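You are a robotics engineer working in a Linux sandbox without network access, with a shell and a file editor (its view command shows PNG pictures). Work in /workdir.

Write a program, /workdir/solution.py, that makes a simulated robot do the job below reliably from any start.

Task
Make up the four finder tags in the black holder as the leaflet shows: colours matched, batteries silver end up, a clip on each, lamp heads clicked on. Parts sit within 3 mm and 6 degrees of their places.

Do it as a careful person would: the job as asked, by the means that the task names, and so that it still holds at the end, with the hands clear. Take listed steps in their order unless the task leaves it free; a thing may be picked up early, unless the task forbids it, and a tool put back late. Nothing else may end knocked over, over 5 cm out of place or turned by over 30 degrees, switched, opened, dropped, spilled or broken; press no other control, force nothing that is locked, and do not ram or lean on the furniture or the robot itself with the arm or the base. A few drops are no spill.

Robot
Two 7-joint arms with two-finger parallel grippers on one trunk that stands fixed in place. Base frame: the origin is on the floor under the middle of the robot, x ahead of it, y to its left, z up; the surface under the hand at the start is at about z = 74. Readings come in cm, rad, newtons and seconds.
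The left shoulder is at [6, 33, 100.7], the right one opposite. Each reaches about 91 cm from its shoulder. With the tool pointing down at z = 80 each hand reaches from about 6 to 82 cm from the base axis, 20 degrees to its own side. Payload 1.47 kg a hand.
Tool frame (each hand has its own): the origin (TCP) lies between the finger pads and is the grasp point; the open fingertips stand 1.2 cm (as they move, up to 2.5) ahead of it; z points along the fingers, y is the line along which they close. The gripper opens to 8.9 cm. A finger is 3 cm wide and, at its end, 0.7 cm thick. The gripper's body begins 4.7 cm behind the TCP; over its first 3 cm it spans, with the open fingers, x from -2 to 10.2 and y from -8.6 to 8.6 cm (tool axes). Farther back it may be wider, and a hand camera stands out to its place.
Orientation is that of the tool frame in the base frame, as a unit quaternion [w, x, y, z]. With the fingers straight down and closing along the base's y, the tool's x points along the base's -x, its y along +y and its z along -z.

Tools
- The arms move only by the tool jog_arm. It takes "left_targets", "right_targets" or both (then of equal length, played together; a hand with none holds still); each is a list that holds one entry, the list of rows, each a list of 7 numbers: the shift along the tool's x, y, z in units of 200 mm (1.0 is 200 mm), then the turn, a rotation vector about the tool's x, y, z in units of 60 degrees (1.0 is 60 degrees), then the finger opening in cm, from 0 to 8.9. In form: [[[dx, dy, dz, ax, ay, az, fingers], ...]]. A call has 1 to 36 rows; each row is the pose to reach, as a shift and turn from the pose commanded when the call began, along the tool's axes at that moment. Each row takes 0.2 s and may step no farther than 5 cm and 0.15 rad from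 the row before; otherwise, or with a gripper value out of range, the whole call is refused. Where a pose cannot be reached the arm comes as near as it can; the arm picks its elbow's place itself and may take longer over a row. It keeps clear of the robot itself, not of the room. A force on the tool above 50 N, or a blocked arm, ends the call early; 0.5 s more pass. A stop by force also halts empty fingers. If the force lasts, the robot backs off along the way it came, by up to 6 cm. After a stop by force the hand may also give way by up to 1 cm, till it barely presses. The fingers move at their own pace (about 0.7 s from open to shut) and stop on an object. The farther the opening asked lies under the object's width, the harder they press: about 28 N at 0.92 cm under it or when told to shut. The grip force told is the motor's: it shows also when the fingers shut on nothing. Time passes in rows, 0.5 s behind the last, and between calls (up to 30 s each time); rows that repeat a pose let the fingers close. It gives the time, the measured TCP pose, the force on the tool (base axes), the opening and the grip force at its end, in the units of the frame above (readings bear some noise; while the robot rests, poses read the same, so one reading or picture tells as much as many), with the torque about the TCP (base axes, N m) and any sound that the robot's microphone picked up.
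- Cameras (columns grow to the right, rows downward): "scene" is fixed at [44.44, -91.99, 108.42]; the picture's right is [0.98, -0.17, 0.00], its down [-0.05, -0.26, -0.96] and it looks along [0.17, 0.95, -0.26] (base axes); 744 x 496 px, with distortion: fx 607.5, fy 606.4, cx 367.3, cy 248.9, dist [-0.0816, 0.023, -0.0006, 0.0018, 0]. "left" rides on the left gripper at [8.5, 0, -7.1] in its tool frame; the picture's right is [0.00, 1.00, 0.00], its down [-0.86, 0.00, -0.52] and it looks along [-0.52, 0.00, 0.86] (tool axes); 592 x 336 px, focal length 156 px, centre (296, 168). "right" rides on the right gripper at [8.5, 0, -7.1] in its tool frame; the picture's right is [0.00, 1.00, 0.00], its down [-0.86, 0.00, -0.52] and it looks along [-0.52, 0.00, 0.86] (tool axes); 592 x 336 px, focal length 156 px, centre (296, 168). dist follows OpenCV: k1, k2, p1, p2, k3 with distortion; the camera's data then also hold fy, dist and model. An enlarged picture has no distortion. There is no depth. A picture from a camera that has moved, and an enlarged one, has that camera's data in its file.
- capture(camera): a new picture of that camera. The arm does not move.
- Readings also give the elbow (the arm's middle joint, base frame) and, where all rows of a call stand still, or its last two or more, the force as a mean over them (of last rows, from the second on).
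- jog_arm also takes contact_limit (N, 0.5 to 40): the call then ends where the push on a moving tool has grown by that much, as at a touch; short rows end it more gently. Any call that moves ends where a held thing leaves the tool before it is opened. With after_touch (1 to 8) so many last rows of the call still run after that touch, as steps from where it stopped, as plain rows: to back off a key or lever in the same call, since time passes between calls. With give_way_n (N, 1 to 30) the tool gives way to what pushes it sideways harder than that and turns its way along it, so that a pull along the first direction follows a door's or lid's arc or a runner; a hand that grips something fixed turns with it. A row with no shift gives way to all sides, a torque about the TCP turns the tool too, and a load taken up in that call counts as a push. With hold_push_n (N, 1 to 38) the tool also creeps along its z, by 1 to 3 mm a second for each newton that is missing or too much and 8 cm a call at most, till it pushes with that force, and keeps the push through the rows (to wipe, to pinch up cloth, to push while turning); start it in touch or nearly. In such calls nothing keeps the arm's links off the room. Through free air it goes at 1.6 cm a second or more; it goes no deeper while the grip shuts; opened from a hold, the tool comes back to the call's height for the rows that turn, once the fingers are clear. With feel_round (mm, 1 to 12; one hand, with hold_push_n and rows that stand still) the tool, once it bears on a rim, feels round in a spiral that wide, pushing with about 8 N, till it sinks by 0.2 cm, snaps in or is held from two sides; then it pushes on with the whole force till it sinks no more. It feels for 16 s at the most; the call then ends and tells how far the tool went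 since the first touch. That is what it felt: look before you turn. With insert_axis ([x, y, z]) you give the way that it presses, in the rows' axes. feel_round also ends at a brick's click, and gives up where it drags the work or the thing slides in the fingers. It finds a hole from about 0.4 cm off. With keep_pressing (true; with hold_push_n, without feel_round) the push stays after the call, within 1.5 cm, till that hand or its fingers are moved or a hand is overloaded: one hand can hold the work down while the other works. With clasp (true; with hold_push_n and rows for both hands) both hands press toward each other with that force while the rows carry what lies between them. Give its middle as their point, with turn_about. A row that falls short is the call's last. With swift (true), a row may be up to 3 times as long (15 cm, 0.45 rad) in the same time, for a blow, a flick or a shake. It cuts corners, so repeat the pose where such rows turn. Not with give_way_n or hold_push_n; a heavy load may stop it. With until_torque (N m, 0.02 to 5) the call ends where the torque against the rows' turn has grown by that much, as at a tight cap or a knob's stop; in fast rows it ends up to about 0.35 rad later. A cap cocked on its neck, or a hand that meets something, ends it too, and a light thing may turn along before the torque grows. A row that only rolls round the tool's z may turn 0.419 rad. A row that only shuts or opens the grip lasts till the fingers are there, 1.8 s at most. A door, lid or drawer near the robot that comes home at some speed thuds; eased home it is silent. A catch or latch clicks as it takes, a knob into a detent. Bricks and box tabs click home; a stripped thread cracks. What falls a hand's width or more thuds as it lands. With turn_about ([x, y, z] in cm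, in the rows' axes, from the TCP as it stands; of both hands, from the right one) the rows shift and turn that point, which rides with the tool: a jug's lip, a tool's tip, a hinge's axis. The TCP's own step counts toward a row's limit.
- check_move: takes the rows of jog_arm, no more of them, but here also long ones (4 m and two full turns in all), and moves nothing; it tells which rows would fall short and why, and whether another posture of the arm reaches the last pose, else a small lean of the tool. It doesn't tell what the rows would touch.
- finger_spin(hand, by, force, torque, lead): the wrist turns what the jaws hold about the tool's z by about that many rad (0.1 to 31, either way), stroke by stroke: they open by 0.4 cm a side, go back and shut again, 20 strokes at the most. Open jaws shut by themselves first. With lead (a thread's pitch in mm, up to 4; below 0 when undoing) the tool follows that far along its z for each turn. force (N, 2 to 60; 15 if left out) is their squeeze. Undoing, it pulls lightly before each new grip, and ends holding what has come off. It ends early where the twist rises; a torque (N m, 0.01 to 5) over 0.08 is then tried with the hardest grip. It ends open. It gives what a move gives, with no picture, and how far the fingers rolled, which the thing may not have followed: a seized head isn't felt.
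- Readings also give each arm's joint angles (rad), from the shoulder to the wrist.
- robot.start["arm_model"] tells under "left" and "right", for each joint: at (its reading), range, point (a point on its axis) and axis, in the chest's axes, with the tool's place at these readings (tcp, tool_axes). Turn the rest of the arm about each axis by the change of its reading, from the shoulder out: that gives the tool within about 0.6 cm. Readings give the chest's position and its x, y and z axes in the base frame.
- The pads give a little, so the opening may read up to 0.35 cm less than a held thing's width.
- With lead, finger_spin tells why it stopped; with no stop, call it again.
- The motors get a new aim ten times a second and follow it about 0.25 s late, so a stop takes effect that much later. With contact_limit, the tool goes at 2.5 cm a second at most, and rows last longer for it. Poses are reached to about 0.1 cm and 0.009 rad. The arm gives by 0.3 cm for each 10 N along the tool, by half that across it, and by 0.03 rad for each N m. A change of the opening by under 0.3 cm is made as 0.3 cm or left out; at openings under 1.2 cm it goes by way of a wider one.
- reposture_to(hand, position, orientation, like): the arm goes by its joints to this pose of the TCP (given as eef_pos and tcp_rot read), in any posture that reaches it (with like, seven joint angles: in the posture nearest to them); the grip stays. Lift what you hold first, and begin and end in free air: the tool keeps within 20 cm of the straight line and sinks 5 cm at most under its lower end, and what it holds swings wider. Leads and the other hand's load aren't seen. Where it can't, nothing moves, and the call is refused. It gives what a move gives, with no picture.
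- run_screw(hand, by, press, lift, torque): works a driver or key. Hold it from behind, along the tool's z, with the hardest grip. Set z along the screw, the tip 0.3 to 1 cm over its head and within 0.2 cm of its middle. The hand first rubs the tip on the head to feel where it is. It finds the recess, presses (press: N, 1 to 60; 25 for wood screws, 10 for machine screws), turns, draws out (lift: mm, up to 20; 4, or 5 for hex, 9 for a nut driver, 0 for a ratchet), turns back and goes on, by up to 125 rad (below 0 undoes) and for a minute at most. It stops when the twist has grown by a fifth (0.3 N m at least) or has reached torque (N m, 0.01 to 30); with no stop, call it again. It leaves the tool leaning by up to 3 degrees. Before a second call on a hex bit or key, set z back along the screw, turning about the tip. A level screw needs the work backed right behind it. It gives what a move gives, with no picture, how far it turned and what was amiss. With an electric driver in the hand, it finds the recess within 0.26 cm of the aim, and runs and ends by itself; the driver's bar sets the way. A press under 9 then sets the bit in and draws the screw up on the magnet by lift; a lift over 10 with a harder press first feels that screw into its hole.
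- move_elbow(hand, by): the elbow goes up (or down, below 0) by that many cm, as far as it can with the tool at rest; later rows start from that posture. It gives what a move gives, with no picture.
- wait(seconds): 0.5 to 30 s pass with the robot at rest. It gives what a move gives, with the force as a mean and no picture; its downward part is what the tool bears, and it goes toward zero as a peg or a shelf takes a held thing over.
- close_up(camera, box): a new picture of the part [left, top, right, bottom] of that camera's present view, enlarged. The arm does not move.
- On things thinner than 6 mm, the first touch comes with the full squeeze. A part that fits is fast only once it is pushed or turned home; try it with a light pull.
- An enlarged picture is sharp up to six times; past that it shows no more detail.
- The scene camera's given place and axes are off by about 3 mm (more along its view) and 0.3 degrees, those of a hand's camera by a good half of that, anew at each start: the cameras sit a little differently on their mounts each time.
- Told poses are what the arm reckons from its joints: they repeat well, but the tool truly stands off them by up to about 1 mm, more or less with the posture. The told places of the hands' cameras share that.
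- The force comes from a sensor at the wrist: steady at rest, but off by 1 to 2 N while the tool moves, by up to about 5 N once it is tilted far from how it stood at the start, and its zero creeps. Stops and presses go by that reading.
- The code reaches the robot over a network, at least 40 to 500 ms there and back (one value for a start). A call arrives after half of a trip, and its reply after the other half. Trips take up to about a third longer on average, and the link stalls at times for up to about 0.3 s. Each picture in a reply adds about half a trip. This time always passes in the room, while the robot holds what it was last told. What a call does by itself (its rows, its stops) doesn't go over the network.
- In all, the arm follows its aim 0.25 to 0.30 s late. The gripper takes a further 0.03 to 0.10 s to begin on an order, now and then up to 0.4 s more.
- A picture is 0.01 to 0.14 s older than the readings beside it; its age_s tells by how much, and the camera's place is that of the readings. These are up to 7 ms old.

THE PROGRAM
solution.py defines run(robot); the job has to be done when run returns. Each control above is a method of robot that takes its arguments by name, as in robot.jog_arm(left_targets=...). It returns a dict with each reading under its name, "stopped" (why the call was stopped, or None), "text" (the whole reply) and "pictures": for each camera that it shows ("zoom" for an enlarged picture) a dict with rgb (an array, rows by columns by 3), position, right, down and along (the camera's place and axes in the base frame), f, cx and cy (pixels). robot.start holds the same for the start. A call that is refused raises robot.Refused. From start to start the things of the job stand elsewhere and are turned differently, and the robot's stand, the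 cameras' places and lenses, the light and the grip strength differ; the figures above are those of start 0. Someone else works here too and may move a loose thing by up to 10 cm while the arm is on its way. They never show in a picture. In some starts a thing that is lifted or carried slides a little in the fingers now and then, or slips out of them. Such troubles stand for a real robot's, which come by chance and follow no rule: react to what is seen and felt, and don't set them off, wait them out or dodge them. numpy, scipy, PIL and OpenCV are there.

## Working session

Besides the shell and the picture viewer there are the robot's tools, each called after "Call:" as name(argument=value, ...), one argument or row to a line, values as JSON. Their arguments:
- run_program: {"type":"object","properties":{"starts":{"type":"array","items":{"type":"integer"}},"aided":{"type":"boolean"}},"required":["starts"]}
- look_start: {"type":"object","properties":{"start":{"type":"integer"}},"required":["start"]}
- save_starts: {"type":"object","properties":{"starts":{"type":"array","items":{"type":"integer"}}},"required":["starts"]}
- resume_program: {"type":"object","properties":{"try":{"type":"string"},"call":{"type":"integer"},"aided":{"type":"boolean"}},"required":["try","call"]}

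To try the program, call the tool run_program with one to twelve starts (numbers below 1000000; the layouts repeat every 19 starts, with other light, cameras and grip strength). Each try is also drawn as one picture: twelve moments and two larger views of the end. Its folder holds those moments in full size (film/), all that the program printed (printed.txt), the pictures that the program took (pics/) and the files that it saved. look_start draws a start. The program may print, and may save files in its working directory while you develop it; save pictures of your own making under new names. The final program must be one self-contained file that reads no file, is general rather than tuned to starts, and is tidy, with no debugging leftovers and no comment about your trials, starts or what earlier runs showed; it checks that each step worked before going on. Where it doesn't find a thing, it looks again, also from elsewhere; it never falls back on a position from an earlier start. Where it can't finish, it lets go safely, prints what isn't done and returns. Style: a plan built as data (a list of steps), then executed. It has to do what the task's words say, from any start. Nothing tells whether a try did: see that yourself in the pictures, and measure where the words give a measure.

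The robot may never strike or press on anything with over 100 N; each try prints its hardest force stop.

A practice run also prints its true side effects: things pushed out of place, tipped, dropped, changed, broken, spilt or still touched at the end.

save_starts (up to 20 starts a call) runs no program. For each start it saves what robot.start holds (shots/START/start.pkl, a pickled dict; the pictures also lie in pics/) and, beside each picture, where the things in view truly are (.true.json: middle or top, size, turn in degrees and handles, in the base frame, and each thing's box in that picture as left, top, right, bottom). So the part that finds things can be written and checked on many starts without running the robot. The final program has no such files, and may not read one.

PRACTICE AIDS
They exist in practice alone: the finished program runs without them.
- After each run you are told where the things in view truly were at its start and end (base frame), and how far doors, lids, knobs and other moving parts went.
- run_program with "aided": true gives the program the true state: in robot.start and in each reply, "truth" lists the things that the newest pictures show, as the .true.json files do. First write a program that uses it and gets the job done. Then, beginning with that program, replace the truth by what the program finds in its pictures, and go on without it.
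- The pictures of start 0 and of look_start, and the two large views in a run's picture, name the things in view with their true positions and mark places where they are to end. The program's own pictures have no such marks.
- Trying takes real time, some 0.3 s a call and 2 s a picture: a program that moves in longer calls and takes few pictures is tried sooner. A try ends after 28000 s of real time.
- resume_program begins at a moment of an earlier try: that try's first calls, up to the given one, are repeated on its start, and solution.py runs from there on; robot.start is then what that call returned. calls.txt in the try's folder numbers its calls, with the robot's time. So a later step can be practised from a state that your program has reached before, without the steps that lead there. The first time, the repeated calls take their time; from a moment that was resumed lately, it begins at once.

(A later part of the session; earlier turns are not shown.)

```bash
    def go(self, *waypoints, pace=3.0, loosely=False):
        """Move through waypoints in free air; loosely means that it may end short of the last."""
        stopped = self.follow(self.line(waypoints, pace) + [waypoints[-1]])
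        distance, angle = gap(self.tool, waypoints[-1])
        if self.stopped:
            raise Trouble(f"the {self.side} arm was stopped: {stopped}")
        if not loosely and (distance > 0.4 or angle > 2 * DEG):
            raise FellShort(f"the {self.side} arm fell short")

'''+s[b:]
s=s.replace('''class Chain:''','''class FellShort(Trouble):
    """An arm did not reach a pose from the posture that it was in."""


class Chain:''')
open('src/e_arm.py','w').write(s)
s=open('dev/devhooks.py').read()
s=s.replace("'chest', 'time', 'truth'))]","'chest', 'time', 'truth', 'left joints', 'right joints'))]")
open('dev/devhooks.py','w').write(s)
E
python build.py dev; cat > dev/t5.py <<'E'
exec(open('dev/lib.py').read())
DEV['echo']=False
SH={'holder':HOLDER,'rack':RACK,'pegs':PEG_BOARD,'batt':BATTERY,'barrel':BARREL,'head':HEAD,'clip':CLIP}
def job_of(s):
    class R: start=pickle.load(open('runs/007_start%d/start.pkl'%s,'rb'))
    j=Job(R); W,bare,clutter=pickle.load(open('tmp/w%d.pkl'%s,'rb'))
    for t,w in zip(j.fixtures,W): t.at=w[2]
    for n,c,a in W[3:]: next(p for p in j.parts if p.shape is SH[n] and p.at is None and p.colour==c).at=a
    j.ground=Ground(j.holder); j.ground.bare,j.ground.clutter=bare,clutter; j.arm=j.arms[0]
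    return j
if __name__=='__main__':
  for s in map(int,sys.argv[1:]):
    j=job_of(s)
    for kind in (BARRELS,BATTERIES,CLIPS,HEADS):
        o=[]; t0=time.time()
        for patient in(True,False):
            for c in COLOURS:
                for k in range(4):
                    if j.fitted(kind,c): break
                    try: m,fits=j.choose(kind,c,patient)
                    except Later: break
                    except Trouble as e: o.append('XX '+c); break
                    j.arm=m.arm; g=m.grip.part
                    o.append('%s%s %s %.1f a%d t%d%s'%('' if fits else 'ASIDE '+m.part.name+' ',c[0],m.arm.side[0],m.cost,np.degrees(np.arctan2(g[0,2],-g[2,2])),np.degrees(np.arccos(-m.tool[2,2])),'' if m.slack>.5 else ' tight'))
                    if fits: b,p=j.seat(kind,c); m.part.at=b.at@p; m.part.tag=c
                    else: m.part.at=m.goals[best_setting(m.arm,g,m.grip.width,m.goals,j.terrain(m.part))[1]]; m.part.asides+=1
        print(s,kind.name[:4],' | '.join(o),'%.0fs'%(time.time()-t0),flush=True)
E
export OMP_NUM_THREADS=1 OPENBLAS_NUM_THREADS=1; python dev/t3.py 0 1 2 3 4 > tmp/o1 2>&1 & python dev/t3.py 5 6 7 8 9 > tmp/o2 2>&1; wait; cat tmp/o1 tmp/o2 | grep -e BAD -e Error; python dev/t5.py 0 1 > tmp/o1 2>&1 & python dev/t5.py 7 6 > tmp/o2 2>&1; wait; cat tmp/o1 tmp/o2
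```

```text
dev 1798 lines
   1 clip 0.84 | 0.81 | 0.76 | 0.61 [7.450 26.41 0.237] tilt 91/90 BAD | 0.58x | 0.57x | 0.39x | 0.38x 9.1s
   2 clip 0.84 | 0.81 | 0.75 | 0.59 [0.213 16.91 1.325] tilt 101/42 BAD | 0.56x | 0.54x | 0.48x | 0.46x 8.3s
   6 clip 0.82 | 0.76 | 0.72 | 0.57 [11.03 30.43 -0.066] tilt 42/42 BAD | 0.53x | 0.43x | 0.43x | 0.35x 11.1s
0 barr r r 1.0 a10 t9 | y r 0.5 a10 t10 | g r 0.5 a0 t0 | b r 0.6 a10 t10 5s
0 batt r r 0.6 a10 t9 | y r 0.6 a10 t9 | g r 0.6 a10 t9 | b r 0.6 a10 t9 3s
0 clip r r 2.2 a42 t0 | y r 2.5 a42 t1 | g l 3.2 a42 t3 | ASIDE clip b r 2.2 a42 t0 | b r 0.2 a12 t11 2s
0 lamp r r 3.7 a80 t11 | y r 4.2 a70 t21 | g r 4.7 a70 t21 | ASIDE blue lamp head b r 9.0 a0 t15 tight | b r 4.2 a59 t31 3s
1 barr r l 0.9 a10 t10 | y l 0.8 a10 t9 | g l 1.1 a29 t29 | b r 1.1 a10 t9 4s
1 batt r r 0.8 a20 t19 | y r 0.8 a20 t19 | g r 0.6 a10 t9 | b r 0.7 a20 t19 3s
1 clip r r 1.6 a42 t0 | y r 1.8 a42 t0 | ASIDE blue lamp head g l 3.4 a90 t1 | XX green | XX blue 5s
1 lamp r l 3.9 a80 t11 | g r 3.9 a59 t31 | b r 3.4 a59 t31 | y r 4.4 a80 t11 2s
7 barr r l 0.5 a0 t0 | y l 0.6 a10 t10 | g l 0.5 a10 t9 | b r 1.0 a10 t9 5s
7 batt r l 1.1 a10 t10 | y l 0.6 a10 t10 | g l 0.7 a10 t10 | b l 0.8 a20 t20 3s
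7 clip r l 4.8 a-33 t9 | y r 2.2 a42 t0 | g r 4.8 a57 t14 | XX blue 1s
7 lamp b r 4.2 a70 t21 | ASIDE red lamp head r r 7.6 a0 t1 | r r 3.8 a59 t31 | ASIDE yellow lamp head y r 2.3 a100 t8 | y r 3.8 a80 t11 | ASIDE green lamp head g r 6.4 a0 t1 | g r 3.9 a59 t31 5s
6 barr r r 0.9 a0 t0 | y r 0.5 a0 t0 | g r 0.4 a0 t0 | b r 0.4 a0 t0 4s
6 batt r r 0.6 a10 t10 | y r 0.6 a10 t10 | g r 0.6 a10 t10 | b r 0.6 a10 t10 3s
6 clip r r 2.8 a42 t0 | y r 1.8 a42 t0 | g l 2.4 a42 t0 | b l 1.8 a42 t0 1s
6 lamp y l 4.6 a80 t11 | b l 4.6 a80 t11 | ASIDE red lamp head r l 7.4 a0 t1 | r l 3.9 a59 t31 | ASIDE green lamp head g l 2.8 a90 t1 | g l 3.8 a70 t21 3s
```

```bash
cd /workdir && ls && wc -l src/*.py
```

```text
build.py
dev
pics
runs
shots
solution.py
src
start0
tmp
   12 src/a_head.py
  212 src/b_geometry.py
  174 src/c_things.py
  365 src/d_vision.py
  165 src/e_arm.py
  228 src/f_planner.py
  268 src/g_bench.py
  333 src/h_job.py
 1757 total
```

```bash
cd /workdir && cat src/a_head.py src/b_geometry.py src/c_things.py
```

```text
"""Make up the four finder tags in the black holder: barrel, battery, clip and lamp head.

Lengths are in cm, angles in rad, forces in N.  A pose is a 4 x 4 matrix.
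"""
import functools
import itertools
from collections import namedtuple

import cv2
import numpy as np
from scipy.spatial.transform import Rotation


# ---------------------------------------------------------------- poses

EX, EY, EZ = np.eye(3)
DEG = np.pi / 180


def unit(v):
    v = np.asarray(v, float)
    return v / np.maximum(np.linalg.norm(v, axis=-1, keepdims=True), 1e-12)


def turn(vector):
    """Rotation matrix of a rotation vector."""
    return cv2.Rodrigues(np.asarray(vector, float).reshape(3, 1))[0]


def turn_vector(matrix):
    return Rotation.from_matrix(matrix).as_rotvec()


def angle_between(a, b):
    return float(np.arccos(np.clip(unit(a) @ unit(b), -1, 1)))


def pose(position=(0, 0, 0), rotation=None):
    t = np.eye(4)
    t[:3, 3] = position
    if rotation is not None:
        t[:3, :3] = rotation
    return t


def inverse(t):
    return pose(-t[:3, :3].T @ t[:3, 3], t[:3, :3].T)


def apply(t, points):
    return np.asarray(points, float) @ t[:3, :3].T + t[:3, 3]


def shifted(t, shift):
    return pose(t[:3, 3] + shift, t[:3, :3])


def turned_about(t, point, vector):
    r = turn(vector)
    return pose(point + r @ (t[:3, 3] - point), r @ t[:3, :3])


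def frame(z, x=EX):
    """Rotation whose z axis is z and whose x axis is as near to x as can be."""
    z = unit(z)
    y = np.cross(z, x)
    y = unit(y if np.linalg.norm(y) > 1e-6 else np.cross(z, np.roll(x, 1)))
    return np.column_stack([np.cross(y, z), y, z])


def heading(angle):
    return np.array([np.cos(angle), np.sin(angle), 0.0])


def gap(a, b):
    """Distance and angle between two poses."""
    cosine = (np.trace(a[:3, :3].T @ b[:3, :3]) - 1) / 2
    return float(np.linalg.norm(a[:3, 3] - b[:3, 3])), float(np.arccos(np.clip(cosine, -1, 1)))


def between(a, b, share):
    step = turn_vector(a[:3, :3].T @ b[:3, :3])
    return pose(a[:3, 3] + share * (b[:3, 3] - a[:3, 3]), a[:3, :3] @ turn(share * step))


# ---------------------------------------------------------------- solids

def line_samples(a, b, spacing):
    count = max(2, int(np.linalg.norm(b - a) / spacing + 0.37))
    return a + np.outer((np.arange(count) + 0.5) / count, b - a), np.tile(unit(b - a), (count, 1))


def circle_samples(centre, radius, spacing):
    count = max(12, int(2 * np.pi * radius / spacing + 0.37))
    angles = (np.arange(count) + 0.5) * 2 * np.pi / count
    outward = np.column_stack([np.cos(angles), np.sin(angles), np.zeros(count)])
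    return centre + radius * outward, np.cross(EZ, outward)


def joined(pieces):
    return tuple(np.concatenate(column) for column in zip(*pieces))


class Lathe:
    """A solid of revolution about z.  The profile runs anticlockwise in (radius, z).

    rims names the corners that show as circles, walls the stretches that show as outlines.
    """

    def __init__(self, profile, rims=(), walls=(), at=(0, 0, 0)):
        self.at = np.array(at, float)
        self.a = np.array(profile, float)
        self.b = np.roll(self.a, -1, axis=0)
        self.rims, self.walls = rims, walls

    def edges(self, eye, spacing):
        pieces = [circle_samples(self.at + self.a[i, 1] * EZ, self.a[i, 0], spacing) for i in self.rims]
        eye = eye - self.at
        for i in self.walls:
            (r0, z0), (r1, z1) = self.a[i], self.b[i]
            cosine = (r0 + (r1 - r0) / (z1 - z0) * (eye[2] - z0)) / max(np.hypot(*eye[:2]), 1e-6)
            if abs(cosine) < 1:
                for side in (-1, 1):
                    out = heading(np.arctan2(eye[1], eye[0]) + side * np.arccos(cosine))
                    ends = [self.at + (r + 0.002) * out + z * EZ for r, z in (self.a[i], self.b[i])]
                    pieces.append(line_samples(*ends, spacing))
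        return pieces

    def hit(self, eye, rays):
        """How far along each ray the solid is first met."""
        o = eye - self.at
        (r0, z0), (r1, z1) = self.a.T, self.b.T
        flat = np.abs(z1 - z0) < 1e-6
        dx, dy, dz = (rays[:, k:k + 1] for k in range(3))
        with np.errstate(all="ignore"):
            t = (z0[flat] - o[2]) / dz
            r = np.hypot(o[0] + t * dx, o[1] + t * dy)
            found = [np.where(((r - r0[flat]) * (r - r1[flat]) < 0) & (t > 0), t, np.inf)]
            r0, z0, r1, z1 = r0[~flat], z0[~flat], r1[~flat], z1[~flat]
            slope = (r1 - r0) / (z1 - z0)
            at_eye = r0 + slope * (o[2] - z0)
            qa = dx ** 2 + dy ** 2 - (slope * dz) ** 2
            qb = o[0] * dx + o[1] * dy - at_eye * slope * dz
            root = np.sqrt(qb ** 2 - qa * (o[0] ** 2 + o[1] ** 2 - at_eye ** 2))
            for t in ((-qb - root) / qa, (-qb + root) / qa):
                z = o[2] + t * dz
                found.append(np.where(((z - z0) * (z - z1) < 0) & (t > 0), t, np.inf))
        return np.hstack(found).min(axis=1)

    def corners(self):
        return np.vstack([circle_samples(self.at + z * EZ, r, 0.5)[0] for r, z in self.a])

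    def surface(self, spacing):
        rings = []
        for a, b in zip(self.a, self.b):
            if a[0] or b[0]:
                for share in np.linspace(0, 1, int(np.linalg.norm(b - a) / spacing) + 1, endpoint=False):
                    r, z = a + share * (b - a)
                    rings.append(circle_samples(self.at + z * EZ, r, spacing)[0])
        return np.vstack(rings)


class Block:
    """A box between two corners.  It shows its edges unless plain."""

    def __init__(self, low, high, plain=False):
        self.low, self.high = np.minimum(low, high).astype(float), np.maximum(low, high).astype(float)
        self.plain = plain

    def corners(self):
        return np.array(list(itertools.product(*zip(self.low, self.high))))

    def edges(self, eye, spacing):
        c = self.corners()
        pairs = [(i, i | bit) for i in range(8) for bit in (1, 2, 4) if not i & bit]
        return [] if self.plain else [line_samples(c[i], c[j], spacing) for i, j in pairs]

    def hit(self, eye, rays):
        with np.errstate(all="ignore"):
            t0, t1 = (self.low - eye) / rays, (self.high - eye) / rays
        near, far = np.minimum(t0, t1).max(axis=1), np.maximum(t0, t1).min(axis=1)
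        return np.where((near < far) & (near > 0), near, np.inf)

    def surface(self, spacing):
        axes = [np.linspace(a, b, int((b - a) / spacing) + 2) for a, b in zip(self.low, self.high)]
        grid = np.stack(np.meshgrid(*axes), axis=-1).reshape(-1, 3)
        return grid[np.any((grid == self.low) | (grid == self.high), axis=1)]


class Shape:
    """Solids, and marks on them: circles (centre, radius) and lines (from, to).

    probes are (paint, points) inside the shape, margins (paint, points) just outside it.
    """

    def __init__(self, solids, circles=(), lines=(), probes=(), margins=(), spacing=0.15):
        self.solids, self.probes, self.margins, self.spacing = solids, probes, margins, spacing
        self.marks = [circle_samples(np.array(c, float), r, spacing) for c, r in circles]
        self.marks += [line_samples(np.array(a, float), np.array(b, float), spacing) for a, b in lines]

    def points(self):
        return np.vstack([solid.surface(0.2) for solid in self.solids])

    def middle(self):
        return (self.points.min(axis=0) + self.points.max(axis=0)) / 2

    def radius(self):
        return np.linalg.norm(self.points - self.middle, axis=1).max()

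    def hit(self, eye, rays):
        return np.min([solid.hit(eye, rays) for solid in self.solids], axis=0)

    def edges(self, eye):
        """Points and directions of the edges that the eye sees, in the shape's frame."""
        pieces = [piece for solid in self.solids for piece in solid.edges(eye, self.spacing)]
        slack = np.concatenate([np.full(len(p), 0.04) for p, _ in pieces]
                               + [np.full(len(p), 0.4) for p, _ in self.marks])
        points, directions = joined(pieces + self.marks)
        distance = np.linalg.norm(points - eye, axis=1)
        seen = self.hit(eye, (points - eye) / distance[:, None]) > distance - slack
        return points[seen], directions[seen]


# ---------------------------------------------------------------- the things of the job

START_LEVEL = 74.0
COLOURS = ("red", "yellow", "green", "blue")
HOLE_PLACES = dict(zip(COLOURS, (9.3, 3.1, -3.1, -9.3)))
ROW_PLACES = (7.8, 2.6, -2.6, -7.8)
HOLDER_TOP, HOLE_FLOOR = 2.58, 0.5
RACK_TOP, RACK_FLOOR = 1.83, 0.5
BARREL_SHOULDER, BARREL_TOP, BARREL_FLOOR = 5.0, 6.4, 1.5
BATTERY_TOP = 4.4
RING_HEIGHT = 0.71
HEAD_TOP = 4.25


def rings(radius, heights, count):
    return np.array([radius * heading(2 * np.pi * (k + 0.5 * i) / count) + z * EZ
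                     for i, z in enumerate(heights) for k in range(count)])


def lattice(xs, ys, zs):
    return np.array(list(itertools.product(xs, ys, zs)), float)


def outline(corners):
    return list(zip(corners, corners[1:] + corners[:1]))


HOLDER = Shape(
    [Block((-3.39, -12.14, 0), (3.39, 12.14, HOLDER_TOP))]
    + [Block((-1.2, side * 12.14, 0), (1.2, side * 14.41, 0.25)) for side in (-1, 1)],
    circles=[((0, y, HOLDER_TOP), 1.29) for y in HOLE_PLACES.values()],
    lines=[line for y in HOLE_PLACES.values() for line in outline(
        [(x, y + dy, HOLDER_TOP + 0.02) for x, dy in ((-3.108, -1.4), (-2.005, -1.4), (-2.005, 1.4), (-3.108, 1.4))])],
    probes=[(colour, lattice([-2.55], y + np.linspace(-1, 1, 5), [HOLDER_TOP])) for colour, y in HOLE_PLACES.items()]
    + [("dark", lattice([-1, 2.8], np.linspace(-11.5, 11.5, 8), [HOLDER_TOP]))],
    spacing=0.3)

RACK = Shape(
    [Block((-1.774, -9.78, 0), (1.774, 9.78, RACK_TOP))],
    circles=[((0, y, RACK_TOP), 0.694) for y in ROW_PLACES],
    probes=[("wood", lattice([-1.3, 1.3], np.linspace(-9.4, 9.4, 12), [RACK_TOP])),
            ("dark", lattice([0], ROW_PLACES, [RACK_TOP, RACK_TOP + 0.5]))],
    margins=[("wood", lattice([-2.6, 2.6], np.linspace(-9, 9, 5), [RACK_TOP])),
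             ("wood", lattice([-1, 0, 1], [-10.6, 10.6], [RACK_TOP]))],
    spacing=0.3)

PEG_BOARD = Shape(
    [Block((-2.18, -9.78, 0), (2.18, 9.78, 0.55))]
    + [Lathe([(0, 0.55), (1.025, 0.55), (1.025, 3.5), (0.82, 3.5), (0.82, 4.1), (0.65, 4.3), (0, 4.3)],
             rims=(2, 5), walls=(1, 3), at=(0, y, 0)) for y in ROW_PLACES],
    probes=[("wood", lattice([-1.7, 1.7], np.linspace(-9.4, 9.4, 12), [0.55])),
            ("wood", lattice([0], ROW_PLACES, [2.0, 3.0, 4.0]))],
    margins=[("wood", lattice([-3.0, 3.0], np.linspace(-9, 9, 5), [0.55])),
             ("wood", lattice([-1, 0, 1], [-10.6, 10.6], [0.55]))],
    spacing=0.3)

BARREL = Shape(
    [Lathe([(0, 0), (1.0, 0), (1.09, 0.1), (1.09, BARREL_SHOULDER), (0.89, BARREL_SHOULDER), (0.89, 6.3),
            (0.82, BARREL_TOP), (0.645, BARREL_TOP), (0.56, 6.2), (0.56, BARREL_FLOOR), (0, BARREL_FLOOR)],
           rims=(2, 3, 6, 7), walls=(2, 4))],
    probes=[("own", rings(0.75, np.linspace(0.3, 4.7, 7), 5)), ("own", rings(0.72, [5.4, 6.1], 5))],
    margins=[("own", rings(1.8, [0.3, 5.0], 8)), ("own", lattice([0], [0], [-0.9, 7.5]))])

BATTERY = Shape(
    [Lathe([(0, 0), (0.5, 0), (0.5, 2.92), (0.5, 4.25), (0.18, 4.25), (0.18, BATTERY_TOP), (0, BATTERY_TOP)],
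           rims=(1, 2, 3), walls=(1, 2))],
    probes=[("dark", rings(0.25, np.linspace(0.3, 2.6, 6), 3)), ("grey", rings(0.25, [3.3, 3.7, 4.1], 3))],
    margins=[("dark", rings(1.2, [0.5, 2.2], 6)), ("dark", lattice([0], [0], [-0.7, 5.0]))],
    spacing=0.1)

CLIP = Shape(
    [Lathe([(0.93, 0), (1.3, 0), (1.3, RING_HEIGHT), (0.93, RING_HEIGHT)], rims=(0, 1, 2, 3), walls=(1,)),
     Block((1.33, -0.485, RING_HEIGHT - 3.09), (1.58, 0.485, RING_HEIGHT))],
    probes=[("grey", rings(1.11, [0.2, 0.55], 12)),
            ("grey", lattice([1.45], [-0.25, 0.25], np.linspace(-2.2, 0.4, 8)))],
    margins=[("grey", rings(2.1, [0.35], 10)), ("grey", lattice([1.45], [-1.2, 1.2], [-2.0, -1.2]))],
    spacing=0.12)

HEAD = Shape(
    [Lathe([(0, 1.0), (0.986, 1.0), (0.986, 0), (1.276, 0), (1.276, 1.8), (1.218, 1.8), (1.218, 3.39),
            (0.946, 4.0), (0.45, HEAD_TOP), (0, HEAD_TOP)], rims=(2, 3, 4, 7), walls=(3, 5, 6))],
    probes=[("dark", rings(0.95, [0.25, 0.85, 1.45], 6)), ("own", rings(0.85, [2.2, 2.9, 3.6], 6))],
    margins=[("own", rings(2.0, [2.9], 8)), ("own", lattice([0], [0], [5.0])), ("dark", rings(2.0, [0.8], 8))])


def resting(shape, down):
    """The pose of a shape that lies on a level top at z = 0 with this direction of its own down."""
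    rotation = frame(-unit(down)).T
    lowest = (shape.points @ rotation.T)[:, 2].min()
    return pose(np.r_[-(rotation @ shape.middle)[:2], -lowest], rotation)


def headings(shape, rest, step):
    """A resting pose, turned to every heading that looks different."""
    if shape in (BARREL, BATTERY, HEAD) and abs(rest[2, 2]) > 0.999:
        return [rest]
    return [pose(rotation=turn(EZ * angle)) @ rest for angle in np.arange(0, 2 * np.pi, step)]


RESTS = {
    BARREL: [resting(BARREL, down) for down in (-EZ, -EX, EZ)],
    BATTERY: [resting(BATTERY, down) for down in (-EZ, -EX, EZ)],
    HEAD: [resting(HEAD, down) for down in ((-1, 0, 0.03), -EZ)],
    CLIP: [resting(CLIP, down)
           for down in ((-0.674, 0, -0.738), -EZ, (0.574, 0.819, 0), (0.574, -0.819, 0), EX, EZ)]}


class Thing:
    """Something on the table; at is its pose, or None while its place is not known."""

    def __init__(self, name, shape, colour=None, at=None):
        self.name, self.shape, self.colour, self.at = name, shape, colour, at
        self.last_seen = self.tag = None
        self.sure = self.doubted = False
        self.asides = 0

    def paint(self, name):
        return self.colour if name == "own" else name

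    @property
    def middle(self):
        return apply(self.at, self.shape.middle)

    @property
    def points(self):
        return apply(self.at, self.shape.points)


# ---------------------------------------------------------------- the hand

WIDEST = 8.9
PAD_HALF_WIDTH, PAD_LENGTH = 1.5, 3.8
MOUNT = pose((8.5, 0, -7.1), np.column_stack([(0, 1, 0), (-0.8563, 0, -0.5165), (-0.5165, 0, 0.8563)]))


def tip_reach(opening):
    """How far ahead of the TCP the fingertips stand: they swing forward as they close."""
    return np.sqrt(5.5 ** 2 - (3.5465 - (8.89 - opening) / 2) ** 2) - 3.004


@functools.lru_cache(maxsize=None)
def hand_shape(opening):
    tip, inner = tip_reach(opening), opening / 2
    knuckle = min(5.2 + 0.52 * opening, 8.6)
    finger = [(1.6, inner, inner + 0.72, 0, 4.2), (0.8, inner, inner + 1.4, 1.05, 4.2),
              (1.6, inner, inner + 1.9, 3.6, 6.0), (1.9, inner, inner + 3.6, 5.2, 7.5), (1.9, 0, knuckle, 6.4, 11.0)]
    solids = [Block((-x, side * y0, tip - near), (x, side * y1, tip - far), plain=True)
              for x, y0, y1, near, far in finger for side in (-1, 1)]
    body = [((-2.3, -5.3, -4.4), (2.3, 5.3, -8)), ((-3.8, -5.3, -8), (3.8, 5.3, -15)),
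            ((-5.4, -1.9, -7.8), (-3, 1.9, -12.2)), ((-4.2, -4.2, -15), (4.2, 4.2, -22)),
            ((-12, -12, -22), (12, 12, -29)), ((7.0, -1.5, -6.2), (10.6, 1.5, -9.8)), ((3.5, -1.0, -8.3), (8, 1.0, -12.5))]
    solids += [Block(low, high, plain=True) for low, high in body]
    return Shape(solids)


@functools.lru_cache(maxsize=None)
def hand_points(opening):
    """Points on the hand and wrist; they lie closest on the fingertips."""
    solids = hand_shape(opening).solids
    spacings = [0.3 if solid.high[2] > 0 else 0.8 if solid.high[2] > -15 else 1.8 for solid in solids]
    return np.vstack([solid.surface(spacing) for solid, spacing in zip(solids, spacings)]).astype(np.float32)


def finger_marks(opening):
    """The crisp edges of the fingertips, by which a hand's camera is calibrated."""
    tip, inner = tip_reach(opening), opening / 2
    lines = [((-1.1, inner, tip - 0.132), (1.1, inner, tip - 0.132)),
             ((-1.478, inner, tip - 0.5), (-1.478, inner, tip - 1.3)),
             ((1.552, inner + 0.7, tip - 0.35), (1.552, inner + 0.7, tip - 1.0)),
             ((1.4, inner + 0.3, tip - 0.035), (1.4, inner + 0.6, tip - 0.035))]
    return Shape([Block((-2.3, -5.3, -4.4), (2.3, 5.3, -8), plain=True)], spacing=0.06,
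                 lines=[np.multiply(line, (1, side, 1)) for line in lines for side in (-1, 1)])
```

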